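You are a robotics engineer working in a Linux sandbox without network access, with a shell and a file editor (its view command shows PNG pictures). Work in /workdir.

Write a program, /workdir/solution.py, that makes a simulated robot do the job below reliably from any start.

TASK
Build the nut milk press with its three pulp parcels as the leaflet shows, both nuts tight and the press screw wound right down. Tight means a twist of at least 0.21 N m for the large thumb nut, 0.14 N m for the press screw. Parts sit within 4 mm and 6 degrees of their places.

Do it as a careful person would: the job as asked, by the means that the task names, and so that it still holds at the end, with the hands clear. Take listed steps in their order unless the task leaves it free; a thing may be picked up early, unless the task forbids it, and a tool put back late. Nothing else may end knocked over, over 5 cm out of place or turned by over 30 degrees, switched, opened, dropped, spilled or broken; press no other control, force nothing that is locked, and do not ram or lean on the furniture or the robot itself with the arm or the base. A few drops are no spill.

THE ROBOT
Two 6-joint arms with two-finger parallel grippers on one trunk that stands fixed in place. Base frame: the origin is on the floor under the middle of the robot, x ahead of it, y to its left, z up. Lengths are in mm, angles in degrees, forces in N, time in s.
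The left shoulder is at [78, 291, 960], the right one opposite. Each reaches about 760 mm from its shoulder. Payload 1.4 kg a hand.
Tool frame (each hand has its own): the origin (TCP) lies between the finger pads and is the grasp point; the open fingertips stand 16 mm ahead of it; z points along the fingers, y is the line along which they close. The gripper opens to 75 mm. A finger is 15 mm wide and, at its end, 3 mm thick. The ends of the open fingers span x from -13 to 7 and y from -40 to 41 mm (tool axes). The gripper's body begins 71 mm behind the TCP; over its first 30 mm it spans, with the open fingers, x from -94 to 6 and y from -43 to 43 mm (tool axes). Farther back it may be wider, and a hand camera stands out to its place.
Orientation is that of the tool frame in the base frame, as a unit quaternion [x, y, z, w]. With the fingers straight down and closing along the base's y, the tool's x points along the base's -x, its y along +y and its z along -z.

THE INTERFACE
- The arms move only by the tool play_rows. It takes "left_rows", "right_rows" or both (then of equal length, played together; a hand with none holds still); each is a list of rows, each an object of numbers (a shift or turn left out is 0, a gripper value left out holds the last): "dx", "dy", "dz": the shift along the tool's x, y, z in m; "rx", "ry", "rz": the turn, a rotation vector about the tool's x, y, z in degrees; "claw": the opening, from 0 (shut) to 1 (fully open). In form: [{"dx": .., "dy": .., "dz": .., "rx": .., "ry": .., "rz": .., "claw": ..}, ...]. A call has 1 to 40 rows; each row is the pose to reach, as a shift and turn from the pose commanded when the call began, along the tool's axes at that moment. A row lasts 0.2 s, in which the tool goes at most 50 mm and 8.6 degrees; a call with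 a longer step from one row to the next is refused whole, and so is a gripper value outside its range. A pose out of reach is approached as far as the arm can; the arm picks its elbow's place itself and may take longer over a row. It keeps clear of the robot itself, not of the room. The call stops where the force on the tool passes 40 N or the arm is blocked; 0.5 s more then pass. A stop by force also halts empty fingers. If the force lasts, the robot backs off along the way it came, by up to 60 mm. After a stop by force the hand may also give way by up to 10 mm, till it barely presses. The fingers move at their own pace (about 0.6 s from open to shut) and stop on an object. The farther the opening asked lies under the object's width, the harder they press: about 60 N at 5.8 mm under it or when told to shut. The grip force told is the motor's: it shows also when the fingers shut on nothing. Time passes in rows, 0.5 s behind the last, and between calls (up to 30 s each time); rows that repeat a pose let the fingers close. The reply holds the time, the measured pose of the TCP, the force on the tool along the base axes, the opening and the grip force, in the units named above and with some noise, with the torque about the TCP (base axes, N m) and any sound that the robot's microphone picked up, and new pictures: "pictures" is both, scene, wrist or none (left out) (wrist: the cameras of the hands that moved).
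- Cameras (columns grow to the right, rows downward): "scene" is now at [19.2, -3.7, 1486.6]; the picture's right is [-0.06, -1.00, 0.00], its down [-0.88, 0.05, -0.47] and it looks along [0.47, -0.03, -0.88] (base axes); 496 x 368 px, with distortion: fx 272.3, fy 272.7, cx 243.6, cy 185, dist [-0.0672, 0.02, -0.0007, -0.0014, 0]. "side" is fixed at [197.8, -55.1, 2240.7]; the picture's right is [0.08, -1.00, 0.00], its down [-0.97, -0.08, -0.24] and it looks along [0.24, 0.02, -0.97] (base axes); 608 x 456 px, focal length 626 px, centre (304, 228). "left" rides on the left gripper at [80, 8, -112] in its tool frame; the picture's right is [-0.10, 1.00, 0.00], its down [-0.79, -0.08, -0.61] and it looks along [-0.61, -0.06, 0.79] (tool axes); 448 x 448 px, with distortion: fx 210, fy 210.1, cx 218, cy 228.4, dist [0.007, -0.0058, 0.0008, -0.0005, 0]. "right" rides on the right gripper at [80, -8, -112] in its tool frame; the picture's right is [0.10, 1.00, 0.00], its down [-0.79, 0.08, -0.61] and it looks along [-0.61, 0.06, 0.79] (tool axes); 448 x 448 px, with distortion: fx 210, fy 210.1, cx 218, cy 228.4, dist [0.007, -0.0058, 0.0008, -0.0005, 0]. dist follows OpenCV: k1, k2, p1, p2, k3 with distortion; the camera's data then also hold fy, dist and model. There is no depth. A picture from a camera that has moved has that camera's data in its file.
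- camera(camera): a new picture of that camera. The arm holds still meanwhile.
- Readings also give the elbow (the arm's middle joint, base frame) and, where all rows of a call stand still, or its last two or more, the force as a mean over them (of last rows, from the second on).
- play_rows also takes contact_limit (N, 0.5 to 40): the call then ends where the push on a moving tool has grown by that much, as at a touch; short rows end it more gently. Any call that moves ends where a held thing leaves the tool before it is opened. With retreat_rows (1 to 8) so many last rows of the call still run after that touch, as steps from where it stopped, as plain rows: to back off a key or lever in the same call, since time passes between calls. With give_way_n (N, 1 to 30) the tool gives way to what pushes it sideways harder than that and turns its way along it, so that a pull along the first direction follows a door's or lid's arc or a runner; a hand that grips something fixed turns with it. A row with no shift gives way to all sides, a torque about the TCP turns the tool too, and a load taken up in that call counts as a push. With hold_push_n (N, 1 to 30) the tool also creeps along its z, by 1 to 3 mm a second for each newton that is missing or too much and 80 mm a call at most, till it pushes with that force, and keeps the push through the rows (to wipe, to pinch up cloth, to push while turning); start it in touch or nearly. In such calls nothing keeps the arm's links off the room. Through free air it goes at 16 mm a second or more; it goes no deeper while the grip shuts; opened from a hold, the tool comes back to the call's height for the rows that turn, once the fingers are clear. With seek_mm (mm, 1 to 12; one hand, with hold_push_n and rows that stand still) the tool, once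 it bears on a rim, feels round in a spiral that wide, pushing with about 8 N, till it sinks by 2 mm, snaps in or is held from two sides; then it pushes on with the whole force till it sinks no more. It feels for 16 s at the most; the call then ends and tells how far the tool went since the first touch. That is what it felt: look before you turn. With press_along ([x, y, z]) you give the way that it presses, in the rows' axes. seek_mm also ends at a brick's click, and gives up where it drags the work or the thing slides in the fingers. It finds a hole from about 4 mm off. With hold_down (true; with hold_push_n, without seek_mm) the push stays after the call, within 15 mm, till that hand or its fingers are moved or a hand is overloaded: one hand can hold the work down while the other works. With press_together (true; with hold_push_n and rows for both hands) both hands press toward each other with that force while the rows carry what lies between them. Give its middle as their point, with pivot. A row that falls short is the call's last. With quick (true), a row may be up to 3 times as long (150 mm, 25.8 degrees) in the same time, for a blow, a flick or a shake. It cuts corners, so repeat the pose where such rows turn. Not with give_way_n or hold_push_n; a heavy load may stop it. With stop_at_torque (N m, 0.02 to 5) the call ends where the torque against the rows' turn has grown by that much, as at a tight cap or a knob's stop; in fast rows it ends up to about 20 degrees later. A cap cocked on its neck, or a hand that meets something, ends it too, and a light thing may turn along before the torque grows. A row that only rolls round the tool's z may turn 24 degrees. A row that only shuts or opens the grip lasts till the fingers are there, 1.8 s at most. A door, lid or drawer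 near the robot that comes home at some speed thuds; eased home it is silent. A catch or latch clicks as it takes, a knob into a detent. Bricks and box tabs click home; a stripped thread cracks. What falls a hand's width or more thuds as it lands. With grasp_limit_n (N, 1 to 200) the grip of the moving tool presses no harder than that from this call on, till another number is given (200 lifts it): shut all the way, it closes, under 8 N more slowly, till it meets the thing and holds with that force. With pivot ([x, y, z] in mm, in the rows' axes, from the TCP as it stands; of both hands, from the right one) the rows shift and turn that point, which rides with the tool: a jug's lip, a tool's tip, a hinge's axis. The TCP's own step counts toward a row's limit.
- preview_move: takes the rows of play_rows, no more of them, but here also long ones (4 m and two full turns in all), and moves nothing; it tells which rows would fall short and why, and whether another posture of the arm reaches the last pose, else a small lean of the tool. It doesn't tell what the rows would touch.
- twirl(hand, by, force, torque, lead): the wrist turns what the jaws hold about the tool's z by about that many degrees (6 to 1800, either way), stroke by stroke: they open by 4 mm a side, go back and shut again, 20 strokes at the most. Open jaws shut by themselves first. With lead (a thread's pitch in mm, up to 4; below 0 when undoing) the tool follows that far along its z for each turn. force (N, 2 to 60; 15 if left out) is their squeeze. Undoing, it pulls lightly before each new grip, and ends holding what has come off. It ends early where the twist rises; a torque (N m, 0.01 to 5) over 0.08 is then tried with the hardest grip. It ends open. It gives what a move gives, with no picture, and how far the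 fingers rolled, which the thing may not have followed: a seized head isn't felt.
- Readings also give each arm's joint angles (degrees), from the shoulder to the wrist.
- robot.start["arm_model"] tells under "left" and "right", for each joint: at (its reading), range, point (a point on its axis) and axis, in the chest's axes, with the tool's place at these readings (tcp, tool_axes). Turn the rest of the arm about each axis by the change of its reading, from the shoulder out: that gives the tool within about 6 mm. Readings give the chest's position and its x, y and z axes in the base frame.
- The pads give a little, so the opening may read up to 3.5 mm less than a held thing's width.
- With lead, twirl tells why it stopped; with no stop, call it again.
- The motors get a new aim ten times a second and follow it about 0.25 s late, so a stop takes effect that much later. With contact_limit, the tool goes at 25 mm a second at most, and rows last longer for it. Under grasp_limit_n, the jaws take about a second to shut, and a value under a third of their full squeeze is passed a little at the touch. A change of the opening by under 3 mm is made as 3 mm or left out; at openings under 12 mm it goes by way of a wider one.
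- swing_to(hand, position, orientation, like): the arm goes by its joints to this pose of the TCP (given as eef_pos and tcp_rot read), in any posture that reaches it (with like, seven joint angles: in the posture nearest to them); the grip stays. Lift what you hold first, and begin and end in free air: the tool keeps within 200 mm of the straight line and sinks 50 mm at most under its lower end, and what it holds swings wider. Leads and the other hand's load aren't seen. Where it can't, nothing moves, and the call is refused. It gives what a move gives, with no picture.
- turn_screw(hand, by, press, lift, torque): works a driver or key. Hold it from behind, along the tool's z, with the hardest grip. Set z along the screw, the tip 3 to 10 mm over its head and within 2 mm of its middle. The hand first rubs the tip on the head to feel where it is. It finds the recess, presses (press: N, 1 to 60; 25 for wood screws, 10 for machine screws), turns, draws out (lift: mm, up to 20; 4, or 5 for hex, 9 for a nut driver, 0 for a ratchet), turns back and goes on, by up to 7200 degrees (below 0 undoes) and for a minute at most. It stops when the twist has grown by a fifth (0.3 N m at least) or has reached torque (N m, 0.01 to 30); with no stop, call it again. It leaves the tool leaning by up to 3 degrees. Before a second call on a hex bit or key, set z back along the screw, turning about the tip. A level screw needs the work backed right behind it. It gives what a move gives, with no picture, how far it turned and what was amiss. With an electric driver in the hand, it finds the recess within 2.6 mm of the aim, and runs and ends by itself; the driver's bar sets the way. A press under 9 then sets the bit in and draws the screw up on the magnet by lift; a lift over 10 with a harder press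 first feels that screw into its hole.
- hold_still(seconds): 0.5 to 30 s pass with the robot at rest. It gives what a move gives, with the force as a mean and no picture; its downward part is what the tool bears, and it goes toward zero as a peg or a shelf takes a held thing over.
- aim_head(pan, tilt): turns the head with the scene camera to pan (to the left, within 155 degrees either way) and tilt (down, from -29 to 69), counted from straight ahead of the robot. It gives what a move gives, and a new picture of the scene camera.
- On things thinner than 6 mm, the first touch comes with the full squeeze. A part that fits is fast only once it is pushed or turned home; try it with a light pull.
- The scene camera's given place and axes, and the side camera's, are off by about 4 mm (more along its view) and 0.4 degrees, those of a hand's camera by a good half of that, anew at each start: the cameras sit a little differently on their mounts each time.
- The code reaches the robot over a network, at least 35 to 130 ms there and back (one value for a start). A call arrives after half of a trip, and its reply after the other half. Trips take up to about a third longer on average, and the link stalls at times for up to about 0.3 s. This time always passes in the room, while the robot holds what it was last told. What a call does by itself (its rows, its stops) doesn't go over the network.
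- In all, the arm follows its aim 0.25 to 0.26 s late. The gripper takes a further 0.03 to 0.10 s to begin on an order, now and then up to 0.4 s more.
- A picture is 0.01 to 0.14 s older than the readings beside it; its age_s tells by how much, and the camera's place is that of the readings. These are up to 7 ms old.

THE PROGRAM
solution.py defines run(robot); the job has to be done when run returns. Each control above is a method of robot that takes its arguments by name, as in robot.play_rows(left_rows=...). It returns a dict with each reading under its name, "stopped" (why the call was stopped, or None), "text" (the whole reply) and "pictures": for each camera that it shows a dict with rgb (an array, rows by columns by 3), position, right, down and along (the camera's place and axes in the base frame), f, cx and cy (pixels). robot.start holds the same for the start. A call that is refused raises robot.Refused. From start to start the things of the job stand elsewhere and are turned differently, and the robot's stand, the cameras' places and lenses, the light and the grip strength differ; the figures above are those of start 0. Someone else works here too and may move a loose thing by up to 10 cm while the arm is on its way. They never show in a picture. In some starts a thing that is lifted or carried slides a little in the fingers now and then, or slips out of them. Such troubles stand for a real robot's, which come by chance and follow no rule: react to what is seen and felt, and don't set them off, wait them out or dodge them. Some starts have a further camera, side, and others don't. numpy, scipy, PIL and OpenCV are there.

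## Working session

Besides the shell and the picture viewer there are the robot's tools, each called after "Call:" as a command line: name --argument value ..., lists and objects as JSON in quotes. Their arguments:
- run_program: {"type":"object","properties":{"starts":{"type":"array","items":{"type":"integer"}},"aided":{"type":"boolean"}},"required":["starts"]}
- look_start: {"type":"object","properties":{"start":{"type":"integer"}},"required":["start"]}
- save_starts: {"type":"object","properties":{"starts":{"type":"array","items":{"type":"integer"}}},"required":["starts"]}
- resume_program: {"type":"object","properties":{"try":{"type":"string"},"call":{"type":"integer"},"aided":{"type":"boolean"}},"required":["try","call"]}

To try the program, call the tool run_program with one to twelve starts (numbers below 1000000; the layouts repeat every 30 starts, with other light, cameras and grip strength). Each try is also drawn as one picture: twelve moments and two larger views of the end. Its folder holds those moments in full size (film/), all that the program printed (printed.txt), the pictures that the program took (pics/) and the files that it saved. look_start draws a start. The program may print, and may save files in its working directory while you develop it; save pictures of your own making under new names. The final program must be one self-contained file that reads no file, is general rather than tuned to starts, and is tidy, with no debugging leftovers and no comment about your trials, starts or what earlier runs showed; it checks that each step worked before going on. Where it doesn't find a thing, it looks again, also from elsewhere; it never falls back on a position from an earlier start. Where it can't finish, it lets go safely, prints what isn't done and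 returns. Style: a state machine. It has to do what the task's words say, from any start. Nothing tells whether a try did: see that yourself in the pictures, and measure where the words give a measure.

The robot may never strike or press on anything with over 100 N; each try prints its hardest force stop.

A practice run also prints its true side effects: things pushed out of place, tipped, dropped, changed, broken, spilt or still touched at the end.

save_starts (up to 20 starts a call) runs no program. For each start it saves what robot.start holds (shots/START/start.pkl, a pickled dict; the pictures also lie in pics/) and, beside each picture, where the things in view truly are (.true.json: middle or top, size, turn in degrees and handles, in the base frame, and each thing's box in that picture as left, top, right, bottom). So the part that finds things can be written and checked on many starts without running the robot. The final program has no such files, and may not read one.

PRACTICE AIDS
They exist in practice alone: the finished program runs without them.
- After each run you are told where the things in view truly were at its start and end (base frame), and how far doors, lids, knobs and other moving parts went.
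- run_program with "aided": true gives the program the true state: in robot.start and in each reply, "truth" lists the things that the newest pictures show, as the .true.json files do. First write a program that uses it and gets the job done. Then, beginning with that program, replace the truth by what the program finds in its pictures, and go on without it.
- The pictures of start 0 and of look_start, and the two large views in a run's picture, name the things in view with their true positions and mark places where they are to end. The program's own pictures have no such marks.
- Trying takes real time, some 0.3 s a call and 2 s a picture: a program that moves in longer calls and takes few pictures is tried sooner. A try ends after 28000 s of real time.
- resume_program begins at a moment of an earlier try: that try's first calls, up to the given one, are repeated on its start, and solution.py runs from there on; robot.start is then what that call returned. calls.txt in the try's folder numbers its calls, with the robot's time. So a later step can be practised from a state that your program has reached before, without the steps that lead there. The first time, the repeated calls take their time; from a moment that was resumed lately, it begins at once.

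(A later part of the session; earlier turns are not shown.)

```bash
cd /workdir; cat src/d_view.py src/d_wfind.py src/e_world.py
```

```text
# ------------------------------------------------------------------ pictures

class View:
    """A picture, its lens and the pose of the camera that took it."""

    def __init__(self, picture):
        self.rgb = picture['rgb']
        self.focal = np.array([picture['f'], picture.get('fy', picture['f'])])
        self.centre = np.array([picture['cx'], picture['cy']])
        self.lens = np.array(picture.get('dist', np.zeros(5)), float)
        u, _, v = np.linalg.svd(np.array([picture['right'], picture['down'], picture['along']]).T)
        self.T = pose(u @ v, picture['position'])
        self.smooth = cv2.GaussianBlur(self.rgb.astype(np.float32), (0, 0), 0.7)
        self.free = np.pad(np.ones(np.subtract(self.rgb.shape[:2], 4), np.uint8), 2)

    def project(self, points):
        """Pixels of points given in the camera's frame."""
        z = np.maximum(points[:, 2], 1.0)
        x, y = points[:, 0] / z, points[:, 1] / z
        r = np.minimum(x * x + y * y, 3)
        k1, k2, p1, p2, _ = self.lens
        k = 1 + r * (k1 + r * k2)
        return np.c_[x * k + 2 * p1 * x * y + p2 * (r + 2 * x * x),
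                     y * k + p1 * (r + 2 * y * y) + 2 * p2 * x * y] * self.focal + self.centre

    def pixels(self, points):
        return self.project(apply(inv(self.T), points))

    def blank(self, pieces, margin):
        """Marks the convex pieces, given in the camera's frame, as hiding the scene."""
        mask = np.zeros_like(self.free)
        for corners in pieces:
            if (corners[:, 2] > 0).any():
                uv = np.clip(self.project(corners), -4000, 4000)
                cv2.fillConvexPoly(mask, cv2.convexHull(np.round(uv).astype(np.int32)), 1)
        self.free[cv2.dilate(mask, np.ones((2 * margin + 1,) * 2)) > 0] = 0

    def shows(self, uv):
        i = np.clip(np.round(uv), 0, np.array(self.free.shape[::-1]) - 1).astype(int)
        return self.free[i[..., 1], i[..., 0]] > 0

    def colours(self, uv):
        uv = uv.astype(np.float32)
        return cv2.remap(self.smooth, uv[..., 0], uv[..., 1], cv2.INTER_LINEAR, borderMode=cv2.BORDER_REPLICATE)

    def edges_across(self, uv, normals, reach, masked=True):
        """Offsets and strengths (0 to 1) of the edges met along each normal, in steps of half a pixel."""
        steps = np.arange(-reach - 1, reach + 1.01, 0.5)
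        line = uv[:, None] + steps[None, :, None] * normals[:, None]
        along = (normals[:, ::-1] * (-1, 1))[:, None]
        profile = sum(self.colours(line + k * along) for k in (-1, 0, 1)) / 3
        slope = np.linalg.norm(profile[:, 2:] - profile[:, :-2], axis=2)
        before, here, after = slope[:, :-2], slope[:, 1:-1], slope[:, 2:]
        peak = (here > before) & (here >= after)
        if masked:
            peak &= self.shows(line[:, 2:-2])
        offsets = steps[2:-2] + 0.25 * np.clip((before - after) / np.minimum(before + after - 2 * here, -1e-6), -1, 1)
        faint = 0.36 * (profile[:, 2:-2].mean(2) + 10)
        return offsets, peak * here ** 2 / (here ** 2 + faint)


class Edges:
    """The edge points of one shape that a view should show."""

    def __init__(self, view, shape, T, blockers=(), masked=True):
        self.view, self.masked = view, masked
        local = inv(view.T) @ T
        points, tangents, walls = shape.edges(inv(local)[:3, 3])
        seen = apply(local, points)
        uv = view.project(seen)
        step = view.project(apply(local, points + 0.5 * tangents)) - uv
        length = np.linalg.norm(step, axis=1)
        scale = view.focal[0] / np.maximum(seen[:, 2], 1)
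        self.scale = np.median(scale)
        keep = (seen[:, 2] > 25) & (length > 0.12 * scale) & (view.shows(uv) | (not masked))
        rise = view.project(seen + np.outer(walls, local[:3, 2])) - uv
        keep &= (walls == 0) | (np.abs(rise[:, 0] * step[:, 1] - rise[:, 1] * step[:, 0]) > 4.5 * length)
        keep &= np.arange(len(points)) % max(1, min(int(1.3 / self.scale), len(points) // 60)) == 0
        index = np.nonzero(keep)[0]
        for other, U in blockers:
            if len(index):
                index = index[~other.hides(apply(inv(U), view.T[:3, 3]), apply(inv(U) @ T, points[index]))]
        self.index, self.points = index, points[index]
        self.normals = (step[index] / length[index, None])[:, ::-1] * (-1, 1)

    def __len__(self):
        return len(self.index)

    def linearise(self, local):
        """Pixels at this pose in the camera's frame, and how twists of the camera and of the shape move them."""
        seen = apply(local, self.points)
        n, z = self.normals * self.view.focal, seen[:, 2]
        pull = np.c_[n, -(n * seen[:, :2]).sum(1) / z] / z[:, None]
        own = pull @ local[:3, :3]
        return (self.view.project(seen), -np.c_[pull, np.radians(np.cross(seen, pull))],
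                np.c_[own, np.radians(np.cross(self.points, own))])

    def match(self, uv, spread):
        """For each point, the offset to the picture's edge and the trust in it."""
        offsets, strength = self.view.edges_across(uv, self.normals, int(2.5 * spread) + 1, self.masked)
        weight = strength * np.exp(-0.5 * (offsets / spread) ** 2)
        total = weight.sum(1)
        return (weight * offsets).sum(1) / (total + 1e-9), total / (total + 0.15)


def best_shift(view, uv, normals, moves, covariance):
    """Grid search over the three directions that are least known, for the twist that lays points on edges."""
    values, vectors = np.linalg.eigh(covariance)
    root = vectors * np.sqrt(np.maximum(values, 0))
    _, sizes, turn = np.linalg.svd(moves @ root, full_matrices=False)
    sizes = sizes[:3] / np.sqrt(len(uv))
    if sizes[0] < 0.7:
        return np.zeros(len(covariance))
    step = max(0.8, (np.prod(np.maximum(5 * sizes, 1)) / 6000) ** (1 / 3))
    grid = np.array(np.meshgrid(*[np.arange(-int(2.6 * s / step), int(2.6 * s / step) + 1) * step / max(s, 1e-6)
                                  for s in sizes])).reshape(3, -1).T
    twists = grid @ (root @ turn[:3].T).T
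    some = slice(None, None, len(uv) // 400 + 1)
    shifts = twists @ moves[some].T
    reach = int(min(np.abs(shifts).max(), 70)) + 3
    _, strength = view.edges_across(uv[some], normals[some], reach)
    width = 2 * max(step, 1.0)
    nearness = cv2.dilate(strength.astype(np.float32), np.ones((1, 2 * int(width / 2) + 1)))
    nearness = cv2.GaussianBlur(nearness, (2 * int(2 * width) + 1, 1), width * 0.6)
    columns = np.clip(np.round(2 * (shifts + reach)), 0, nearness.shape[1] - 1).astype(int)
    score = nearness[np.arange(len(nearness)), columns].mean(1)
    return twists[np.argmax(score - 0.006 * (grid ** 2).sum(1))]


def locate(view, standing, covariance):
    """The twist of the camera that lays the edges of standing things, given with their poses, on those in the picture."""
    def lines(turn):
        parts = [edges.linearise(inv(view.T @ twist(turn)) @ T) for edges, T in standing]
        return [part[0] for part in parts], np.vstack([part[1] for part in parts])

    found, normals = [], np.vstack([edges.normals for edges, _ in standing])
    for widening in (1, 4, 12, 30):
        uv, moves = lines(np.zeros(6))
        turn = best_shift(view, np.vstack(uv), normals, moves, covariance * widening)
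        for spread in (4, 3, 2, 1.5, 1.2):
            uv, moves = lines(turn)
            offsets, trust = np.hstack([edges.match(each, spread) for (edges, _), each in zip(standing, uv)])
            weighted = moves.T * trust / spread ** 2
            turn = np.linalg.solve(np.linalg.inv(covariance * widening) + weighted @ moves, weighted @ (offsets + moves @ turn))
        found.append((trust.mean() - 0.002 * widening, turn))
        if trust.mean() > 0.76:
            break
    return max(found, key=lambda each: each[0])[1]


# ------------------------------------------------------------------ finding parts by colour and outline

class Look:
    """How many there are of a part, its outline at some height, and its tint against the table's."""

    def __init__(self, count, length, width, height, tint, spread):
        self.count, self.length, self.width, self.height = count, length, width, height
        self.tint, self.spread = np.float32(tint), np.float32(spread)


BEECH = (0.38, 0.67, 0.06), (0.4, 0.2, 0.07)
WALNUT = (-0.25, 0.55, -0.01), (0.35, 0.2, 0.06)
BRASS = (-0.1, 1.2, 0.3), (0.7, 0.5, 0.12)
STEEL = (0.55, 0.1, 0.01), (0.5, 0.12, 0.06)
LOOKS = {                               # large ones first; a width of 0 stands for a round part
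    'base': Look(1, 240, 195, 20, (0, 0.81, 0.06), (0.6, 0.2, 0.08)),
    'rack': Look(2, 226, 56, 6, *BEECH),
    'board': Look(1, 226, 56, 8, *WALNUT),
    'bar': Look(1, 232, 34, 10, (0.04, 0.08, 0.28), (0.4, 0.15, 0.1)),
    'short rack': Look(1, 128, 56, 7, *BEECH),
    'parcel': Look(3, 100, 52, 12, (0.8, 0.16, 0.02), (0.22, 0.12, 0.06)),
    'pan': Look(1, 140, 96, 8, (0.43, 0.17, 0.04), (0.25, 0.1, 0.05)),
    'sieve': Look(1, 57, 0, 15, *BRASS),
    'cup': Look(1, 55, 0, 18, *STEEL),
    'block': Look(1, 36, 0, 10, (0.15, 0.8, -0.26), (0.45, 0.35, 0.1)),
    'screw': Look(1, 46, 0, 47, *WALNUT),
    'holder': Look(1, 38, 0, 18, (0.3, 0.72, 0.06), (0.5, 0.2, 0.07)),
    'nut': Look(2, 30, 0, 10, *BRASS),
    'collar': Look(2, 22, 0, 5, *STEEL),
}


class Chart:
    """A view redrawn from above, as lightness, warmth and greenness against those of the table."""
    CELL, CORNER, CELLS = 2.5, np.array([170.0, -600.0]), (330, 640)
    GRID = CORNER + CELL * np.stack(np.meshgrid(*map(np.arange, CELLS), indexing='ij'), 2).reshape(-1, 2)
    AXES = np.float32([[1 / 3, 1, -0.5], [1 / 3, 0, 1], [1 / 3, -1, -0.5]])

    def __init__(self, view, table=None):
        self.view, self.tints = view, np.log(view.smooth + 6) @ self.AXES
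        tints, seen = self.layer(0)
        middle = (np.abs(self.GRID - (500, 200)) < (230, 500)).all(1).reshape(self.CELLS)
        grey = seen & (middle if table is None else table) & (np.abs(tints[..., 1:] - (0.07, 0.02)) < (0.25, 0.08)).all(2)
        self.usable = grey.sum() > 300
        if self.usable:
            self.tints -= np.percentile(tints[grey], 40, axis=0).astype(np.float32)
            for _ in range(3):
                weight = np.exp(-0.5 * np.square(self.tints / np.float32([0.16, 0.09, 0.05])).sum(2)) * view.free
                sums = cv2.resize(np.dstack([self.tints * weight[..., None], weight]), None, fx=0.125, fy=0.125, interpolation=cv2.INTER_AREA)
                sums = cv2.resize(cv2.GaussianBlur(sums, (0, 0), 2.5), weight.shape[::-1])
                self.tints -= sums[..., :3] / (sums[..., 3:] + 0.03)

    def layer(self, height):
        uv = self.view.pixels(np.c_[self.GRID, np.full(len(self.GRID), TABLE + height)]).reshape(*self.CELLS, 2).astype(np.float32)
        return cv2.remap(self.tints, uv, None, cv2.INTER_LINEAR), self.view.shows(uv)

    @classmethod
    def cell(cls, xy):
        return tuple(np.clip(np.round((xy - cls.CORNER) / cls.CELL), 0, np.subtract(cls.CELLS, 1)).astype(int).T)

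    @staticmethod
    def bare(tints):
        lightness = np.where(tints[..., 0] > 0, 0.13, 0.3)
        return np.exp(-0.5 * ((tints[..., 0] / lightness) ** 2 + (tints[..., 1] / 0.12) ** 2 + (tints[..., 2] / 0.06) ** 2))

    def table(self):
        """The free cells of the table's top, and the outline of those that the leaflet covers."""
        tints, seen = self.layer(0)
        bare, spans = (self.bare(tints) > 0.6) & seen, []
        i, j = self.cell(np.array([550.0, 200.0]))
        for share, middle in ((bare[:, j - 200:j + 220].mean(1), i), (bare[i - 80:i + 100].mean(0), j)):
            off = np.nonzero(np.r_[0, cv2.dilate(share, np.ones((5, 1))).ravel()[1:-1], 0] < 0.07)[0]
            spans.append(slice(off[off < middle - 40].max() + 3, off[off > middle + 100].min() - 2))
        top = np.zeros(self.CELLS, np.uint8)
        top[tuple(spans)] = 1
        white = cv2.morphologyEx(top * (self.likeness(LOOKS['parcel'], tints) > 0.4), cv2.MORPH_OPEN, np.ones((2, 2)))
        outline = max(cv2.findContours(white, cv2.RETR_EXTERNAL, cv2.CHAIN_APPROX_SIMPLE)[0], key=cv2.contourArea)
        leaflet = [cv2.convexHull(outline)] if cv2.contourArea(outline) * self.CELL ** 2 > 8000 else []
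        cv2.fillPoly(top, leaflet, 0)
        return top > 0, [self.CORNER + self.CELL * hull[:, 0, ::-1] for hull in leaflet]

    @staticmethod
    def likeness(look, tints):
        return np.exp(-0.5 * np.square((tints - look.tint) / look.spread).sum(-1))

    def stencil(self, look, yaw):
        """Weights that average over a part's outline, and against that over a band round it."""
        n = int((np.hypot(look.length, look.width) / 2 + 16) / self.CELL)
        x, y = np.moveaxis(np.abs(np.stack(np.mgrid[-n:n + 1, -n:n + 1], 2) * self.CELL @ rot('z', yaw)[:2, :2]), 2, 0)
        out = np.maximum(x - look.length / 2, y - look.width / 2) if look.width else np.hypot(x, y) - look.length / 2
        inside, band = np.clip(0.5 - out / 3, 0, 1), (out > 4) & (out < 13)
        return np.float32(inside / inside.sum() - band / band.sum()) / 2

    def candidates(self, kind, allowed, taken):
        """Scores (1 at best) and poses at which the part may lie, the best first."""
        look = LOOKS[kind]
        tints, seen = self.layer(look.height)
        like, bare = self.likeness(look, tints), self.bare(tints)
        vote = np.float32((like - bare) / (like + bare + 0.06) * seen)
        for corners in taken:
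            eye = self.view.T[:3, 3]
            xy = eye[:2] + (corners - eye)[:, :2] * ((eye[2] - TABLE - look.height) / np.maximum(eye[2] - corners[:, 2:], 20))
            cv2.fillConvexPoly(vote, cv2.convexHull(np.int32((xy - self.CORNER) / self.CELL + 0.5)[:, ::-1].copy()), -0.4)
        yaws = np.arange(0, 180, 180 if not look.width else 5 if look.length > 200 else 10)
        scores = np.array([cv2.filter2D(vote, -1, self.stencil(look, yaw), borderType=cv2.BORDER_CONSTANT) for yaw in yaws])
        score = scores.max(0) * allowed
        peaks = (score > 0.3) & (score == cv2.dilate(score, np.ones((2 * int((look.width or look.length) / 2 / self.CELL) + 1,) * 2)))
        found = []
        for i, j in sorted(np.argwhere(peaks), key=lambda peak: -score[tuple(peak)])[:look.count + 4]:
            T = flat(*(self.CORNER + self.CELL * np.array([i, j])), TABLE, yaws[scores[:, i, j].argmax()])
            found.append((score[i, j] * self.tint_fit(kind, T) ** 0.5, T))
        return found

    def tint_fit(self, kind, T):
        """How well the colour at T suits the part (0 to 1)."""
        look = LOOKS[kind]
        x, y = np.mgrid[-1:1:9j, -1:1:9j].reshape(2, -1) * 0.42
        inside = np.hypot(x, y) < 0.45
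        uv = self.view.pixels(apply(T, np.c_[x * look.length, y * (look.width or look.length), 0 * x + look.height][inside]))
        tints = cv2.remap(self.tints, uv[None].astype(np.float32), None, cv2.INTER_LINEAR)[0][self.view.shows(uv)]
        return np.percentile(self.likeness(look, tints) * (1 - self.bare(tints)), 70) if len(tints) else 0.0


def settle(view, shape, T, sigmas, blockers):
    """Lays a part's edges on those in the picture; gives how well and how closely they match, and the pose."""
    prior = np.diag(np.square(np.multiply(sigmas, [1, 1, 1, 1, 1, 1 if shape.period else 1e-3])))
    for spread in (None, 1.6, 1.2, 0.9, 0.8):
        edges = Edges(view, shape, T, [(shape, T)] + blockers)
        if len(edges) < 8:
            return 0, 0, T
        uv, _, moves = edges.linearise(inv(view.T) @ T)
        if spread is None:
            T = T @ twist(best_shift(view, uv, edges.normals, moves, prior))
        else:
            offsets, trust = edges.match(uv, spread)
            T = T @ twist(np.linalg.solve(np.linalg.inv(prior) + moves.T @ (moves * trust[:, None]), moves.T @ (trust * offsets)))
    return trust.mean(), np.mean(trust * np.exp(-offsets ** 2)), T


# ------------------------------------------------------------------ what is known of the scene

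LYING = np.array([1.0, 1.0, 0.02, 0.01, 0.01, 1.0])        # how a thing on the table may be off, per mm or degree


class Thing:
    """A part. T is its pose in the room, or in the tool's frame while an arm holds it."""

    def __init__(self, kind, T, slots):
        self.kind, self.shape, self.T, self.slots = kind, SHAPES[kind], T, slots
        self.arm = None
        self.lost = False              # it is not where it was last seen
        self.fitted = False            # it has its place on the press
        self.quality = None            # how well its edges matched in the newest picture; None if not in view

    @property
    def place(self):
        return self.arm.pose @ self.T if self.arm else self.T


class World:
    """One Kalman filter over the poses of all things and the errors of the arms, fed with edges in pictures."""
    POINTS_PER_THING = 40

    def __init__(self):
        self.things, self.table = [], None
        self.near_edge, self.wall, self.leaflet = None, 720.0, []
        self.cov = np.zeros((0, 0))

    def allot(self, sigmas):
        n = len(self.cov)
        self.cov = np.pad(self.cov, (0, len(sigmas)))
        slots = slice(n, n + len(sigmas))
        self.forget(slots, sigmas)
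        return slots

    def forget(self, slots, sigmas):
        self.cov[slots] = self.cov[:, slots] = 0
        self.cov[slots, slots] = np.diag(np.square(sigmas))

    def add(self, kind, T, doubt):
        thing = Thing(kind, T, self.allot(np.ones(6)))
        self.things.append(thing)
        self.put(thing, T, LYING * doubt)
        return thing

    def put(self, thing, T, sigmas, arm=None):
        thing.T, thing.arm, thing.lost = T, arm, False
        self.forget(thing.slots, np.multiply(sigmas, [1, 1, 1, 1, 1, 1 if thing.shape.period else 1e-3]))

    def doubt(self, things, sigmas, frame=None):
        """Allows for a shift and turn that these things have made together, in this frame or in that of the first."""
        spread = np.zeros((len(self.cov), 6))
        for thing in things:
            link = inv(thing.T) @ (things[0].T if frame is None else frame)
            for k in range(6):
                spread[thing.slots, k] = untwist(link @ twist(np.eye(6)[k] * 0.01) @ inv(link)) * 100 * sigmas[k]
        self.cov += spread @ spread.T

    def of_kind(self, kind):
        return [thing for thing in self.things if thing.kind == kind]

    @property
    def known(self):
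        return [thing for thing in self.things if not thing.lost]

    def missing(self, kind):
        return LOOKS[kind].count - sum(thing.kind == kind for thing in self.known)

    @property
    def base(self):
        return self.of_kind('base')[0]

    @property
    def press(self):
        return [self.base] + [thing for thing in self.things if thing.fitted]

    def search(self, view, head=False):
        """Looks in a picture for the things that are lost or not yet found."""
        if not any(map(self.missing, LOOKS)):
            return
        chart = Chart(view, self.table)
        if not chart.usable:
            return
        if self.table is None:
            self.table, self.leaflet = chart.table()
            top = Chart.GRID[self.table.ravel()]
            self.near_edge, self.wall = top[:, 0].min(), top[:, 1].max() + 4
        for oblong in (True, False):
            blockers, found = [(thing.shape, thing.place) for thing in self.known], []
            taken = [piece for shape, T in blockers for piece in shape.pieces(T)]
            for kind, look in LOOKS.items():
                for score, T in chart.candidates(kind, self.table, taken) if self.missing(kind) and bool(look.width) == oblong else ():
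                    yaws = {'base': (0, 90, 180, 270), 'pan': (0, 180), 'screw': (0, 15, 30, 45)}.get(kind, (0,)) if score > 0.35 else ()
                    sigmas = LYING * [5, 5, 0.5, 1, 1, 3] * (1.8 if kind == 'base' else 1)
                    found += [(score * quality ** 2, kind, U) for quality, _, U in
                              (settle(view, SHAPES[kind], T @ flat(0, 0, 0, yaw), sigmas, blockers) for yaw in yaws)]
            for merit, kind, T in sorted(found, key=lambda each: -each[0]):
                if merit > (0.3 if kind == 'collar' else 0.25) and self.missing(kind) and self.vacant(kind, T):
                    self.found(kind, T, 9 if head else 5)

    def refit(self, view, thing):
        """Fits a thing afresh that may have shifted or tipped, starting from several leans."""
        sigmas, top = (3, 3, 3, 4, 4, 3), flat(0, 0, thing.shape.size[2])
        blockers = [(other.shape, other.place) for other in self.known if other is not thing]
        lean = min(7, 400 / thing.shape.size[0])
        fits = [settle(view, thing.shape, thing.T @ top @ twist(np.array([0, 0, 0, a, b, 0.0])) @ inv(top), sigmas, blockers)
                for a, b in ((0, 0), (7, 0), (-7, 0), (0, lean), (0, -lean))]
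        self.put(thing, max(fits, key=lambda fit: fit[1])[2], np.full(6, 1.5))

    def found(self, kind, T, slack):
        """Enters a find. One that is within slack of where a lost thing was only confirms that."""
        lost = [thing for thing in self.of_kind(kind) if thing.lost]
        thing = min(lost, key=lambda thing: gap(thing.T, T)[0]) if lost else self.add(kind, T, 1)
        turn = wrap(yaw_of(T) - yaw_of(thing.T), thing.shape.period) if thing.shape.period else 0
        if not lost or gap(thing.T, T)[0] > slack or abs(turn) > slack * 0.7:
            self.move(thing, flat(*T[:2, 3], TABLE, yaw_of(thing.T) + turn), slack * 0.45)
        thing.lost = False

    def move(self, thing, T, doubt):
        """Sets a thing anew on the table; the base takes the fitted parts along."""
        group, motion = self.press if thing.kind == 'base' else [thing], T @ inv(thing.T)
        for each in group:
            self.put(each, motion @ each.T, LYING * 0.4)
        self.doubt(group, LYING * [doubt, doubt, 1, 1, 1, doubt / 2 * bool(thing.shape.period)])

    def vacant(self, kind, T):
        outline = SHAPES[kind].footprint(T)
        return all(cv2.intersectConvexConvex(outline, thing.shape.footprint(thing.T))[0] < 0.15 * cv2.contourArea(outline)
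                   for thing in self.known if not (thing.arm or thing.fitted) and {kind, thing.kind} != {'screw', 'holder'})

    def correct(self, change, arm):
        for thing in self.things:
            thing.T = thing.T @ twist(change[thing.slots])
        for each in arm.both:
            each.errors += change[each.slots]

    def edges(self, view, arm, things):
        places = {thing: view.T @ inv(arm.mount) @ thing.T if thing.arm is arm else thing.place for thing in self.known}
        blockers = [(thing.shape, T) for thing, T in places.items()]
        found = {}
        for thing in things:
            edges = Edges(view, thing.shape, places[thing], blockers)
            if len(edges) >= np.clip(thing.shape.size[0] / 6 * min(1, edges.scale), 8, 30) and thing.shape.size[0] * edges.scale > 9:
                found[thing] = edges
        return found

    def observe(self, view, arm, q):
        """Fits all things in a picture that the arm's camera took at the joint angles q."""
        for thing in self.things:
            thing.quality = None
            if not thing.arm:
                self.cov[thing.slots, thing.slots] += np.diag(np.square(LYING * [0.1, 0.1, 1, 1, 1, 0.04]))
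        arm.age_errors(q)
        camera = np.zeros((6, len(self.cov)))
        camera[:, arm.slots] = arm.camera_derivatives(q)
        things = [thing for thing in self.known if thing.arm in (None, arm)]
        total = np.zeros(len(self.cov))

        def step(change):
            self.correct(change, arm)
            total[:] += change
            view.T = arm.true_pose(q) @ arm.mount

        def rows(thing, edges):
            uv, by_camera, by_thing = edges.linearise(inv(arm.mount if thing.arm else view.T) @ thing.T)
            moves = (by_camera * (not thing.arm)) @ camera
            moves[:, thing.slots] = by_thing
            return uv, moves

        step(total * 0)
        seen = self.edges(view, arm, things)
        standing = [(edges, thing.T) for thing, edges in seen.items() if not thing.arm]
        if standing:
            spread = camera @ self.cov @ camera.T
            turn = locate(view, standing, spread + np.diag([1, 1, 1, 0.02, 0.02, 0.02]))
            if turn @ np.linalg.solve(spread, turn) > 25:
                arm.doubt()
            step(self.cov @ camera.T @ np.linalg.solve(camera @ self.cov @ camera.T, turn))
        for spread in (2.2, None, 2, 1.4, 1.1, 0.9, 0.8, 0.8):
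            if spread in (2.2, None, 1.4):
                seen = self.edges(view, arm, things)
            if spread is None:
                for thing, edges in seen.items():
                    uv, moves = rows(thing, edges)
                    own, shift = self.cov[thing.slots, thing.slots], np.zeros(len(total))
                    if thing.arm or not thing.fitted:
                        shift[thing.slots] = best_shift(view, uv, edges.normals, moves[:, thing.slots], own * 0.6)
                        step(shift)
                continue
            info, pull = np.zeros_like(self.cov), np.zeros(len(total))
            for thing, edges in seen.items():
                uv, moves = rows(thing, edges)
                offsets, trust = edges.match(uv, spread)
                thing.quality = trust.mean()
                noise = (0.55 / edges.scale) ** 2 + (0.3 * edges.scale) ** 2 + (0.4 * spread) ** 2
                share = min(1, self.POINTS_PER_THING * np.sqrt(thing.shape.size[0] / 100) / len(edges))
                weights = trust * share * np.clip((thing.quality - 0.45) / 0.17, 0, 1) / noise
                used = np.r_[arm.slots, thing.slots]
                info[np.ix_(used, used)] += moves[:, used].T @ (moves[:, used] * weights[:, None])
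                pull += moves.T @ (weights * offsets)
            after = np.linalg.solve(np.eye(len(total)) + self.cov @ info, self.cov)
            step(after @ (pull + info @ total) - total)
        self.cov = (after + after.T) / 2
```

```bash
cd /workdir; cat src/i_haul.py; cat dev/load.py dev/sim.py dev/sims.sh dev/mk.py
```

```text
# ------------------------------------------------------------------ bringing the base and far parts within reach

# Here complex numbers stand for points on the table and for turns.
POSTS = np.array([-POST_X, POST_X]) + 1j * POST_Y
BASE_MIDDLE, BASE_GYRATION = 10j, 130.0


def planar(T):
    return complex(*T[:2, 3]), np.exp(1j * np.radians(yaw_of(T)))


def on_table(place, turn=1):
    return flat(place.real, place.imag, TABLE, np.angle(turn, deg=True))


def post_at(T, post):
    place, turn = planar(T)
    return place + turn * POSTS[post]


def slide(place, turn, pin, step, middle=BASE_MIDDLE, gyration=BASE_GYRATION):
    """Where a thing gets to when its point pin is drawn by a short step."""
    lever = turn * (pin - middle)
    turned = turn * np.exp(1j * (np.conj(lever) * step).imag / (gyration ** 2 + np.abs(lever) ** 2))
    return place + step + (turn - turned) * pin, turned


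def dragged(T, pin, shift, *drag):
    """The poses that a thing goes through while its point pin is drawn straight by shift."""
    n, state, poses = int(abs(shift) / 15) + 1, planar(T), []
    for _ in range(n):
        state = slide(*state, pin, shift / n, *drag)
        poses.append(on_table(*state))
    return poses


def cells(points):
    return tuple(index.T for index in Chart.cell(np.stack([points.real, points.imag], -1)))


class Sweep:
    """Tells, by one bit for each, which other things a sliding thing comes within a margin of."""

    def __init__(self, world, thing, margin):
        self.outline = thing.shape.outline
        self.things = [other for other in world.known if other is not thing and other not in world.press]
        self.bits = np.zeros(Chart.CELLS, np.int32)
        place, turn = planar(thing.T)
        for i, other in enumerate(self.things):
            room = distances(~covered([other.shape.footprint(other.T)]))
            self.bits |= (room < np.clip(room[cells(place + turn * self.outline)].min() - 4, -1, margin)) << i

    def cells(self, places, turns):
        return cells(places[:, None] + turns[:, None] * self.outline)

    def hits(self, cells):
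        return np.bitwise_or.reduce(self.bits[cells], axis=1)

    def each(self, hits):
        return (hits[:, None] >> np.arange(len(self.things))) & 1

    def touched(self, poses):
        """The things that are met at these poses, each with the number of the first such pose."""
        hits = self.each(self.hits(self.cells(*np.array([planar(T) for T in poses]).T)))
        return dict(sorted(((thing, hit.argmax()) for thing, hit in zip(self.things, hits.T) if hit.any()), key=lambda item: item[1]))


class Site:
    """Plans how the left arm draws the base by its posts to where it can work on it."""
    POST, STEP = (a.ravel() for a in np.meshgrid([0, 1], np.r_[40 * 1j ** (np.arange(12) / 3), 18 * 1j ** (np.arange(6) / 1.5)]))

    def __init__(self, world, arm):
        self.world, self.root = world, complex(*arm.root[:2])
        self.sweep, self.wide = Sweep(world, world.base, 12), Sweep(world, world.base, 26)
        self.blocked = ~world.table & (Chart.GRID[:, 0] > 500).reshape(Chart.CELLS)
        kinds = np.array([thing.kind for thing in self.sweep.things])
        self.holder, self.delicate = kinds == 'holder', (kinds == 'holder') | (kinds == 'screw')
        self.reach = max(r for r in range(300, 400, 2) if r == 300 or arm.solve(arm.station(r, 10, TABLE + STUD_Z + 25)) is not None)
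        self.prices = np.array([2.5 if thing.kind == 'screw' else 0.5 + thing.shape.size[0] / 300
                                + max(0, abs(planar(thing.T)[0] - self.root) - 500) / 100 for thing in self.sweep.things])

    def last_cost(self, place, turn):
        """What speaks against leaving the base so: above all, the hand has to stand upright over both posts."""
        posts = np.array([place + turn * post - self.root for post in POSTS])
        skew = wrap(np.angle(turn / posts.mean(0), deg=True) - 90, 180)
        far, near = np.maximum(np.abs(posts).max(0) - self.reach + 14, 0), np.maximum(310 - np.abs(posts.mean(0)), 0)
        overhang = self.world.near_edge - (place[:, None] + turn[:, None] * self.sweep.outline).real.min(1)
        return ((far / 12) ** 2 + (near / 15) ** 2 + (skew / 14) ** 4 + (np.angle(place - self.root, deg=True) / 25) ** 2
                + np.maximum(overhang - 20, 0) / 40 + (self.brink(place, turn) / 10) ** 2)

    def brink(self, place, turn):
        return np.maximum(self.world.near_edge + 65 - (place + turn * BASE_MIDDLE).real, 0)

    def advance(self, nodes, numbers):
        """The nodes that follow by one step."""
        old = np.repeat(nodes, len(self.POST))
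        new, step = old.copy(), np.tile(self.STEP, len(nodes))
        new['post'], new['parent'] = np.tile(self.POST, len(nodes)), np.repeat(numbers, len(self.POST))
        new['place'], new['turn'] = place, turn = slide(old['place'], old['turn'], POSTS[new['post']], step)
        post, outline = place + turn * POSTS[new['post']], self.sweep.cells(place, turn)
        new['hits'] |= self.sweep.hits(outline)
        hit, reach = self.sweep.each(new['hits'] & ~old['hits']), np.abs(post - self.root)
        new['cost'] += (np.abs(step) / 150 + 0.03 + (new['post'] != old['post']) + 1.5 * np.abs(turn - old['turn']) + hit @ self.prices
                        + 0.4 * self.wide.each(self.wide.hits(outline)) @ self.delicate + np.maximum(reach - 620, 0) / 40)
        return new[(hit @ self.holder == 0) & (reach > 325) & (post.imag < self.world.wall - 130) & ~self.blocked[outline].any(1)
                   & (self.brink(place, turn) < np.maximum(20, self.brink(old['place'], old['turn'])))
                   & ((turn / planar(self.world.base.T)[1]).real > 0.3)]

    def plan(self, post=-1):
        """A* over the base's poses; gives the steps, each as the post drawn and the pose reached."""
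        nodes = np.array([(*planar(self.world.base.T), post, 0, 0, -1)],
                         [('place', complex), ('turn', complex), ('post', int), ('hits', int), ('cost', float), ('parent', int)])
        waiting, seen = np.array([0]), np.full((80, 120, 64, 2), np.inf)
        best, best_cost = 0, self.last_cost(nodes['place'], nodes['turn'])[0]
        while len(waiting):
            bound = nodes['cost'][waiting] + np.maximum(np.abs(nodes['place'][waiting] - self.root) - 330, 0) / 100
            if bound.min() + 0.3 > best_cost:
                break
            now, waiting = waiting[bound < bound.min() + 0.3], waiting[bound >= bound.min() + 0.3]
            new = self.advance(nodes[now], now)
            new = new[np.argsort(new['cost'])]
            keys = np.ravel_multi_index(np.int32([new['place'].real / 16, new['place'].imag / 16 + 60, np.angle(new['turn']) * 10 + 32,
                                                  new['post']]), seen.shape, mode='clip')
            keys, first = np.unique(keys, return_index=True)
            better = new['cost'][first] < seen.flat[keys] - 0.3
            new = new[first[better]]
            seen.flat[keys[better]] = new['cost']
            total = new['cost'] + self.last_cost(new['place'], new['turn'])
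            if len(new) and total.min() < best_cost:
                best, best_cost = len(nodes) + total.argmin(), total.min()
            nodes, waiting = np.concatenate([nodes, new]), np.r_[waiting, len(nodes) + np.arange(len(new))]
        if self.last_cost(nodes['place'][[best]], nodes['turn'][[best]]) > 20:
            raise Trouble('no way to bring the base within reach')
        steps = []
        while best:
            steps.insert(0, (nodes['post'][best], on_table(nodes['place'][best], nodes['turn'][best])))
            best = nodes['parent'][best]
        return steps

    def in_the_way(self, steps):
        return self.sweep.touched([T for _, T in steps])

    def clear_part(self, steps, tolerated):
        """The steps up to the first that meets a thing which isn't tolerated."""
        return steps and steps[:min([n for thing, n in self.in_the_way(steps).items() if thing not in tolerated], default=None)]


def first_leg(steps):
    """The poses up to the first change of post."""
    return [T for _, T in takewhile(lambda step: step[0] == steps[0][0], steps)]


def post_grip(arm, point, height, tilt):
    return tool((point.real, point.imag, TABLE + height), bearing((point.real, point.imag) - arm.root[:2]), tilt)


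def choose_post_grip(world, arm, post, poses):
    """The height and tilt at which the arm can hold the post through the most of these poses of the base."""
    scenes = [(post_at(T, post), Obstacles(world, world.press, [(world.base.shape, T)])) for T in [world.base.T] + poses]
    found = []
    for height in (85, 95, 110, 125):
        for tilt in range(45, 75, 5):
            postures = []
            for point, obstacles in scenes:
                q = arm.solve(post_grip(arm, point, height, tilt), 3)
                if q is None or not obstacles.allow(arm, q, 44, EASY):
                    break
                postures.append(q)
            if len(postures) > 1:
                found.append((max(map(strain, postures)) + height / 4 + abs(tilt - 58) / 5 - 20 * len(postures), height, tilt))
    if not found:
        raise Trouble('no grip on the post')
    return min(found)[1:]


def hook_pose(arm, point, tilt, roll):
    """The pose in which the side of the shut fingers lies on this point, their tips beyond it."""
    T = tool(point, bearing(point - arm.root), tilt, roll)
    return T @ flat(3, 4.8 * np.sign(T[2, 1]), -6)


def choose_drag(world, arms, thing):
    """How to draw a far part nearer by its far edge: the arm, its pose, the shift, and the part's poses on the way."""
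    obstacles, sweep, found = Obstacles(world, [thing]), Sweep(world, thing, 6), []
    length, width = thing.shape.size[:2]
    top = thing.shape.boxes[0][2, 1] if thing.shape.boxes else thing.shape.size[2]
    for arm in arms:
        outward = inv(thing.T)[:3, :3] @ rot('z', bearing(thing.T[:3, 3] - arm.root))[:, 0]
        pins = [outward * length / 2]
        if thing.shape.period:
            pins = [np.array([x, np.sign(outward[1]) * width / 2, 0]) for x in np.linspace(-1, 1, 7) * (length / 2 - 14)]
        for pin in pins:
            point = apply(thing.T, pin + (0, 0, top))
            hooks = [hook_pose(arm, point, tilt, roll) for tilt in range(30, 64, 4) for roll in (-90, 90, -60, 60)]
            hook = next((T for T in hooks if arm.solve(T, 2) is not None and arm.solve(raised(T, 30)) is not None
                         and obstacles.allow(arm, arm.solve(T), 0)), None)
            for veer in (0, -20, 20, -40, 40) if hook is not None else ():
                for far in (50, 90):
                    shift = rot('z', bearing(arm.root - point) + veer)[:, 0] * far
                    poses = [thing.T] + dragged(thing.T, complex(*pin[:2]), complex(*shift[:2]), 0, 0.3 * np.hypot(length, width))
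                    blocking, end = sweep.touched(poses), arm.solve(shifted(hook, shift))
                    if end is not None and obstacles.allow(arm, end, 0):
                        cost = (180 - tilt_of(hook)) / 4 + abs(veer) / 10 - far / 20 + 8 * len(blocking) + strain(arm.solve(hook)) / 2
                        found.append((cost, arm, hook, shift, poses, list(blocking)))
    return min(found, key=lambda each: each[0])[1:] if found else None


def choose_move(world, arms, thing, wanted, kept=()):
    """The arm, grasp, start and free spot for moving a part to where the left arm has one of the wanted grasps."""
    kind, obstacles, found = thing.kind, Obstacles(world, [thing]), []
    places, room, spare = Floor(world, [thing], kept).spots(kind)
    for arm in [thing.arm] if thing.arm else arms:
        picks = {arm.grasp: (0, None)} if thing.arm else options(arm, obstacles, GRASPS[kind], turns(kind, thing.T), HOVER)
        reach = [np.linalg.norm(places[:, :2, 3] - each.root[:2], axis=1) for each in (arms[0], arm)]
        price = (np.linalg.norm(places[:, :2, 3] - thing.place[:2, 3], axis=1) / 40
                 + (spare / 1.5 if kept and thing.shape.size[0] > 200 else np.maximum(0, 36 - room))
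                 + np.maximum(0, reach[0] - 430) / 8 + np.maximum(0, 250 - reach[0]) / 4 + np.maximum(0, reach[1] - 480) / 12)
        for each, r in zip((arms[0], arm), reach) if thing.shape.period else ():
            price += np.maximum(0, r - 430) * np.abs(((places[:, :2, 3] - each.root[:2]) * places[:, :2, 1]).sum(1)) / r / 5
        tried, feasible = [], 0
        for i in np.argsort(price) if picks else ():
            if any(np.all(np.less(gap(places[i], T), (28, 20))) for T in tried):
                continue
            tried.append(places[i])
            ends = turns(kind, places[i])
            puts = options(arm, obstacles, picks, ends, HOVER, most=2)
            if puts:
                later = options(arms[0], obstacles, wanted, ends, HOVER, most=1)
                grasp = min(puts, key=lambda grasp: puts[grasp][0] + picks[grasp][0])
                cost = price[i] + (puts[grasp][0] + picks[grasp][0]) / 3 + sum(wanted[each][0] + later[each][0] for each in later) / 2
                found.append((cost + 60 * (not later), arm, grasp, picks[grasp][1], puts[grasp][1]))
                feasible += bool(later)
            if feasible >= 10 or len(tried) >= 250:
                break
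    return min(found, key=lambda each: each[0]) if found else None
import sys,glob,json,pickle,time;sys.path.insert(0,'/workdir/dev')
for f in sorted(glob.glob('/workdir/src/*.py'))+['/workdir/dev/harness.py']: exec(compile(open(f).read(),f,'exec'))
from plot import *
np.set_printoptions(precision=2,suppress=True,linewidth=200)
KIND={'press base':'base','catch cup':'cup','brass sieve':'sieve','drip pan':'pan','short drain rack':'short rack','pulp parcel':'parcel','long press rack':'rack','pressing board':'board','red thrust block':'block','green cross bar':'bar','steel collar':'collar','large thumb nut':'nut'}
def truth(s):
    th={}
    for f in glob.glob(f'/workdir/shots/{s%30}/pics/*.true.json'):
        for t in json.load(open(f))['things']: th[(t['name'],tuple(t['centre']))]=t
    return [(KIND[t['name']],flat(*t['centre'][:2],TABLE,t['yaw'])@flat(0,18*(t['name']=='drip pan'))) for t in th.values()]
def bright(rgb,z=2,gain=.7): return cv2.resize((255*(rgb/255.)**gain).astype(np.uint8),None,fx=z,fy=z,interpolation=cv2.INTER_CUBIC)
def overlay(view,items,z=2,gain=.7):
    im=bright(view.rgb,z,gain)
    e=cv2.resize(view.free,None,fx=z,fy=z,interpolation=0);im[(cv2.dilate(e,np.ones((2,2)))>e)]=(0,0,255)
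    for sh,T in items:
        ed=Edges(view,sh,T,items)
        for p in view.pixels(apply(T,ed.points)): cv2.circle(im,tuple(np.round(((p+.5)*z-.5)*16).astype(int)),int(6*z),(0,255,255),-1,cv2.LINE_AA,4)
    return im
class Run:
    def __init__(s,name):
        s.dir=glob.glob(f'/workdir/runs/{name}*')[0]; d=pickle.load(open(s.dir+'/log.pkl','rb')); s.log=d['log']; s.points=d['points']; s.sent=d.get('sent'); s.looked={l[0]:l for l in d['looked']}; s.calls={e[3]:e for e in s.log[1:]}
    def job(s,i):
        class R: Refused=KeyError
        return undump(s.points[i][2],R)
    def view(s,call):
        (c,p),=s.calls[call][2]['pictures'].items(); v=View(dict(p,rgb=cv2.imdecode(p['rgb'],1)))
        if call in s.looked:
            _,v.name,v.q,v.opening,v.T,v.mount,v.things=s.looked[call]
            v.blank([apply(inv(v.mount),p) for p in finger_pieces(v.opening)+[box_corners(b)+(0,0,6) for b in PALM]],2)
        return v
    def pics(s): return [c for c,e in s.calls.items() if e[2].get('pictures')]
    def show(s,call,z=1.4,over=True,crop=None):
        v=s.view(call); im=overlay(v,[(SHAPES[t[0]],t[1]) for t in v.things],z) if over and call in s.looked else bright(v.rgb,z)
        if crop: im=np.ascontiguousarray(im[int(crop[1]*z):int(crop[3]*z),int(crop[0]*z):int(crop[2]*z)])
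        cv2.putText(im,str(call),(4,16),0,.6,(255,255,0),2); return im
    def rows(s,a,b,arm='left'):
        for c in range(a,b+1):
            if c in s.calls and arm+'_eef_pos' in s.calls[c][2]:
                name,kw,rep,_=s.calls[c]; print(c,name,len(kw.get(arm+'_rows',[])),rep[arm+'_eef_pos'],[j for i,j in enumerate(rep[arm+'_joint angles']) if i!=2],rep[arm+'_force'],rep[arm+'_wrist_torque'],rep[arm+'_opening'],rep[arm+'_gripper_force'],rep['stopped'] or '')
def replay(r,upto=30):
    """The survey of a logged run, done anew."""
    class R: start=r.log[0][2]; Refused=KeyError
    J=Job(R); views={'left':[],'right':[]}
    for name,kw,rep,c in r.log[1:upto+1]:
        if name=='aim_head': J.world.search(r.view(c),head=True)
        elif name=='camera':
            arm=getattr(J,kw['camera']); v=r.view(c); v.free[2:-2,2:-2]=1; v.q,v.opening=arm.q,arm.opening; views[arm.name].append(v)
        else:
            for arm in J.arms: arm.read(rep)
    for arm in (J.right,J.left):
        arm.find_mount(views[arm.name])
        for v in views[arm.name]: J.world.search(arm.take_in(v))
    return J
def ortho(view,T,z,xr,yr,k=4):
    xs,ys=np.arange(xr[0],xr[1],1/k),np.arange(yr[1],yr[0],-1/k); X,Y=np.meshgrid(xs,ys)
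    uv=view.pixels(apply(T,np.c_[X.ravel(),Y.ravel(),np.full(X.size,z)])).reshape(*X.shape,2).astype(np.float32)
    im=cv2.remap(bright(view.rgb,1),uv[...,0],uv[...,1],cv2.INTER_CUBIC)
    for x in np.arange(np.ceil(xr[0]/10)*10,xr[1],10):
        for y in np.arange(np.ceil(yr[0]/10)*10,yr[1],10): cv2.circle(im,(int((x-xr[0])*k),int((yr[1]-y)*k)),2 if x==0 or y==0 else 1,(0,255,255),-1)
    return im
"""Logistics without physics: python dev/sim.py START..."""
exec(open('/workdir/dev/load.py').read())
import os
class Fake(Job):
    def park(s, arm): arm.q=inverse(arm.root, arm.station(230, 75, 1030, 10))
    def travel(s, arm, T, opening=None):
        goal=arm.solve(T)
        if goal is None: raise Trouble('out of reach')
        s.park(s.right if arm is s.left else s.left); route(arm, Obstacles(s.world), goal, opening or arm.opening); arm.q=goal; arm.opening=opening or arm.opening
    def pick(s, arm, thing, grasp, start):
        thing.T=start; s.travel(arm, raised(start @ grasp.T, HOVER), grasp.opening); thing.T=inv(grasp.T); thing.arm=arm; arm.held=thing; arm.grasp=grasp; arm.opening=grasp.hold.width; s.count+=1
    def put(s, arm, target):
        t=arm.held; s.travel(arm, raised(target @ inv(t.T), HOVER)); t.T=target; t.arm=arm.held=None
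    def pull(s, steps, tolerated):
        print('    grip', list(t.kind for t in tolerated), choose_post_grip(s.world, s.left, steps[0][0], first_leg(steps))); s.park(s.left); s.count+=1
        if len(s.shots)==1:
            for _,T in steps: s.shots[0]=draw(s.world,T,s.shots[0])
        s.world.base.T=first_leg(steps)[-1]; s.shots.append(draw(s.world))
    def draw_in(s, thing, arm, hook, shift):
        _,_,_,poses,_=choose_drag(s.world, s.arms, thing); print('    DRAG', thing.kind, arm.name, 180-tilt_of(hook), shift); thing.T=poses[-1]; s.count+=1
    def fit(s):
        arm=s.left; t=arm.held; T=s.world.base.T@s.seat; s.travel(arm, raised(T@inv(t.T), s.step.rise)); arm.q=arm.solve(raised(T@inv(t.T), min(HOVER,s.step.rise)))
        t.T=s.world.base.T@s.step.seat; t.arm=arm.held=None; t.fitted=True; s.done+=1; s.moves=0
        return s.fetch if s.done<17 and s.count<60 and s.done<int(os.environ.get('UPTO',17)) else None
    def run(s,state):
        while state and s.count<60:
            try: state=state()
            except Trouble as e: print('TROUBLE',e); pickle.dump([(t.kind,t.place,t.fitted) for t in s.world.things],open(f'/workdir/w/fail_{st}.pkl','wb')); traceback.print_exc(limit=-3,file=sys.stdout); break
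def draw(W,T=None,old=None,k=.28):
    im=np.full((int(800*k),int(1400*k),3),255,np.uint8); f=lambda p:np.int32(np.c_[(900-p[:,1])*k,(950-p[:,0])*k])
    if T is not None: return cv2.polylines(old,[f(W.base.shape.footprint(T))],True,(0,200,255))
    p=f(Chart.GRID[W.table.ravel()]); ok=(p>=0).all(1)&(p<im.shape[1::-1]).all(1); im[p[ok,1],p[ok,0]]=225
    for y in (300,-300): cv2.circle(im,tuple(f(np.array([[60,y]]))[0]),int(476*k),(150,150,255))
    for t in W.known:
        if not t.arm: cv2.polylines(im,[f(t.shape.footprint(t.T))],True,dict(screw=(255,0,0),holder=(0,160,0),base=(0,0,255)).get(t.kind,(0,0,0)))
    return im
if __name__=='__main__':
    ims=[]
    for st in map(int,sys.argv[1:]):
        class R: start=pickle.load(open(f'/workdir/shots/{st%30}/start.pkl','rb')); Refused=KeyError
        J=Fake(R); things,J.world.table,J.world.leaflet,J.world.near_edge,J.world.wall=pickle.load(open(f'/workdir/w/world_{st}.pkl','rb')); J.count=0
        for kind,T in things: J.world.add(kind,T,1)
        for kind,T in truth(st):
            if J.world.missing(kind) and J.world.vacant(kind,T): J.world.add(kind,T,1)
        if J.world.missing('holder'): J.world.add('holder',J.world.of_kind('screw')[0].T,1)
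        for a in J.arms: J.park(a)
        J.shots=[draw(J.world)]; t0=time.time(); print('=====',st,[k for k in LOOKS if J.world.missing(k)]); J.run(J.place_base); print('RESULT',st,'done',J.done,'actions',J.count,'time',round(time.time()-t0))
        for im in (J.shots[0],J.shots[min(1,len(J.shots)-1)],draw(J.world)): cv2.putText(im,str(st),(5,20),0,.6,(0,0,0)); ims.append(im)
    grid(ims,3,f'/workdir/w/sim{sys.argv[1]}.png')
cd /workdir; export OMP_NUM_THREADS=1 OPENBLAS_NUM_THREADS=1
(python dev/sim.py $1 > w/sim1.txt 2>&1 & python dev/sim.py $2 > w/sim2.txt 2>&1; wait); grep -h -E "RESULT|TROUBLE|Error" w/sim[12].txt
"""python dev/mk.py [RUN POINT] [extra.py]"""
import sys,glob,pickle,base64,py_compile
args=sys.argv[1:]; extra=[a for a in args if a.endswith('.py')]; args=[a for a in args if a not in extra]
s=''.join(open(f).read() for f in sorted(glob.glob('/workdir/src/*.py'))+['/workdir/dev/harness.py']+extra)
if args:
    d=glob.glob(f'/workdir/runs/{args[0]}*')[0]; calls,state,data=pickle.load(open(d+'/log.pkl','rb'))['points'][int(args[1])]
    s+=f'\nRESUME = {(calls,args[2] if len(args)>2 else state,base64.b64encode(data).decode())!r}\n'; print('resume',d.split('/')[-1],'call',calls,state)
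open('/workdir/solution.py','w').write(s); py_compile.compile('/workdir/solution.py',doraise=True)
```

```bash
cd /workdir; ls runs | tail -12; d=$(ls -d runs/018*36*); cut -c1-220 $d/trace.txt | sed -n '1,400p' | grep -v "tug\|trim\|align\|hover" | head -150
```

```text
016_start2
016_start39
016_start46
017_start2
017_start40
017_start46
017_start63
018_start31
018_start34
018_start36
018_start40
018_start46
[0] wake step 0 call 0 t 0 real 0
[1] survey step 0 call 2 t 2 real 2
[2] search step 0 call 30 t 58 real 78
   missing []
[3] place_base step 0 call 30 t 58 real 78
   base [553.9 101. ] -87.71 394 [527.8 602.8]
   plan 00111111111 [396.1 334.3] -88.39 ['bar', 'rack', 'rack', 'block', 'cup']
   shift bar left 36.35 tilt 0 0 0 [396.2 378.5] 89.85 [326. 616.] 90.00
   confirm bar 0.85 False 0.00
   at grasp [ 0.  -0.1 -0.1 -0.1  0.  -0.2]
   closed 33.80 53.70
   lifted 0.83 [ 0.5  0.1 -0.7  0.6 -1.1 -0.1] z 33.75
   put [ 1.1 -1.8  1.2 -0.2 -0.4 -0.1]
[4] place_base step 0 call 51 t 91 real 123
   base [553.9 101.3] -87.72 392 [527.7 602.6]
   plan 00111111111 [396.1 334.3] -88.39 ['rack', 'rack', 'block', 'cup']
   post 0 85 65 0.78 14.20
[5] place_base step 0 call 70 t 126 real 168
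   base [557.9 146.3] -84.72 390 [519.8 589.3]
   plan 00000000111 [393.1 342. ] -81.23 ['rack', 'rack', 'block', 'cup']
   post 0 85 65 0.77 14.10
[6] place_base step 0 call 89 t 165 real 216
   base [537.8 195.4] -76.10 390 [481.7 562.1]
   plan 00001111 [387.  334.4] -81.19 ['rack', 'block', 'cup']
   post 0 85 65 0.77 14.10
[7] place_base step 0 call 120 t 221 real 300
   base [484.9 317.5] -60.70 390 [418.2 499.6]
   plan 1111 [389.7 359.4] -77.22 ['block', 'cup']
   post 1 95 65 0.81 14.40
     ~ 139 {"left joints allow a turn about the tool's z of": [120.0, -120.0], 'heard': 'thud'}
[8] place_base step 0 call 147 t 269 real 368
   base [387.4 327. ] -93.80 390 [381.8 356.2]
[9] fetch step 0 call 147 t 269 real 369
   fetch bar best 2.73 plan 4.08
   take tilt 0 0 0 [327.9 616.6] 89.98
   confirm bar 0.35 False 51.87
Trouble: the bar has been moved
[10] recover step 0 call 149 t 278 real 378
[11] search step 0 call 155 t 288 real 390
   missing ['cup']
[12] place_base step 0 call 209 t 404 real 516
   base [393.3 326. ] -93.83 394 [387.1 362.2]
[13] fetch step 0 call 209 t 404 real 517
   fetch bar best 2.71 plan 8.13
   take tilt 8 0 0 [342.4 667.1] 89.94
   confirm bar 0.85 False 0.00
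   at grasp [ 1.4  0.   1.2 -0.1  0.3  0.1]
   closed 33.80 53.40
   lifted 0.82 [ 0.6 -0.1  0.3  0.1 -0.5 -0. ] z 24.52
[14] fit step 0 call 224 t 427 real 539
   lowered [ 2.4 -0.   0.2  1.1  0.2  0.2] proud 0.91
   lowered [ -0.3   0.9 -13.    2.8   0.7   0.1] proud -10.84
   down [ 0.4  0.5  1.7 -0.3 -0.1  0. ]
   seen 0.81 [ 0.1  0.6  1.4 -0.4 -0.2  0.1]
[15] check step 0 call 267 t 475 real 608
   left 0.84 [-0.3 -0.4  1.3] 0.12
   level 0.84 [-0.6 -0.4  0.5] 0.22
[16] advance step 0 call 269 t 476 real 611
[17] fetch step 1 call 269 t 476 real 611
   fetch collar best 1.85 plan 2.36
   take tilt 0 0 0 [411.7  31.2] -30.00
   confirm collar 0.86 False 0.00
   at grasp [ 0.4  0.3  0.4  0.1 -0.   0. ]
   closed 19.80 26.40
   lifted 0.83 [ 0.3 -0.3  0.3 -0.  -0.1 -0. ] z 32.14
[18] fit step 1 call 280 t 496 real 628
   lowered [ -0.7  -0.2 -10.8  -1.9   0.8  -0.1] proud -10.41
   down [-0.5  0.5  0.9  0.4 -0.5 -0. ]
   seen 0.73 [-1.  -0.2  1.4  0.4 -1.  -0. ]
[19] check step 1 call 303 t 525 real 668
   left 0.84 [-1.3 -1.   2.6] 0.96
   level 0.84 [-0.5 -0.1  0.1] 0
[20] advance step 1 call 305 t 526 real 670
[21] fetch step 2 call 305 t 526 real 670
   fetch collar best 0.69 plan 43.45
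   shift collar right 10.44 tilt 0 0 0 [ 485.4 -236.3] 0.00 [368.  70.] -15.00
   confirm collar 0.86 False 0.00
   at grasp [ 0.4  0.3  0.3  0.1  0.1 -0.1]
   closed 20.30 26.70
   lifted 0.81 [-1.5  0.1 -0.3  0.1 -0.4 -0. ] z 33.06
   put [ -9.  -13.   10.2  -2.6   1.7   0.1]
[22] fetch step 2 call 331 t 566 real 704
   fetch collar best 0.70 plan 1.52
   take tilt 0 0 0 [354.9  57.3] -59.91
Trouble: no way for the right arm
[23] recover step 2 call 331 t 566 real 704
[24] search step 2 call 339 t 582 real 719
Trouble: out of the right arm's reach
[25] recover step 2 call 357 t 632 real 768
[26] search step 2 call 363 t 642 real 778
Trouble: out of the right arm's reach
[27] recover step 2 call 381 t 692 real 829
[28] search step 2 call 387 t 701 real 841
Trouble: out of the right arm's reach
```

```bash
cd /workdir; d=$(ls -d runs/018*46*); grep -n "stroke\|stop\|tight\|free\|landed\| end\|seen" $d/trace.txt | cut -c1-230 | sed -n '1,140p'
```

```text
58:   seen 0.83 [-1.1  1.   2.9  0.7 -0.8 -0.1]
79:   seen 0.73 [-0.8  0.8  1.9 -0.   0.4 -0.1]
```

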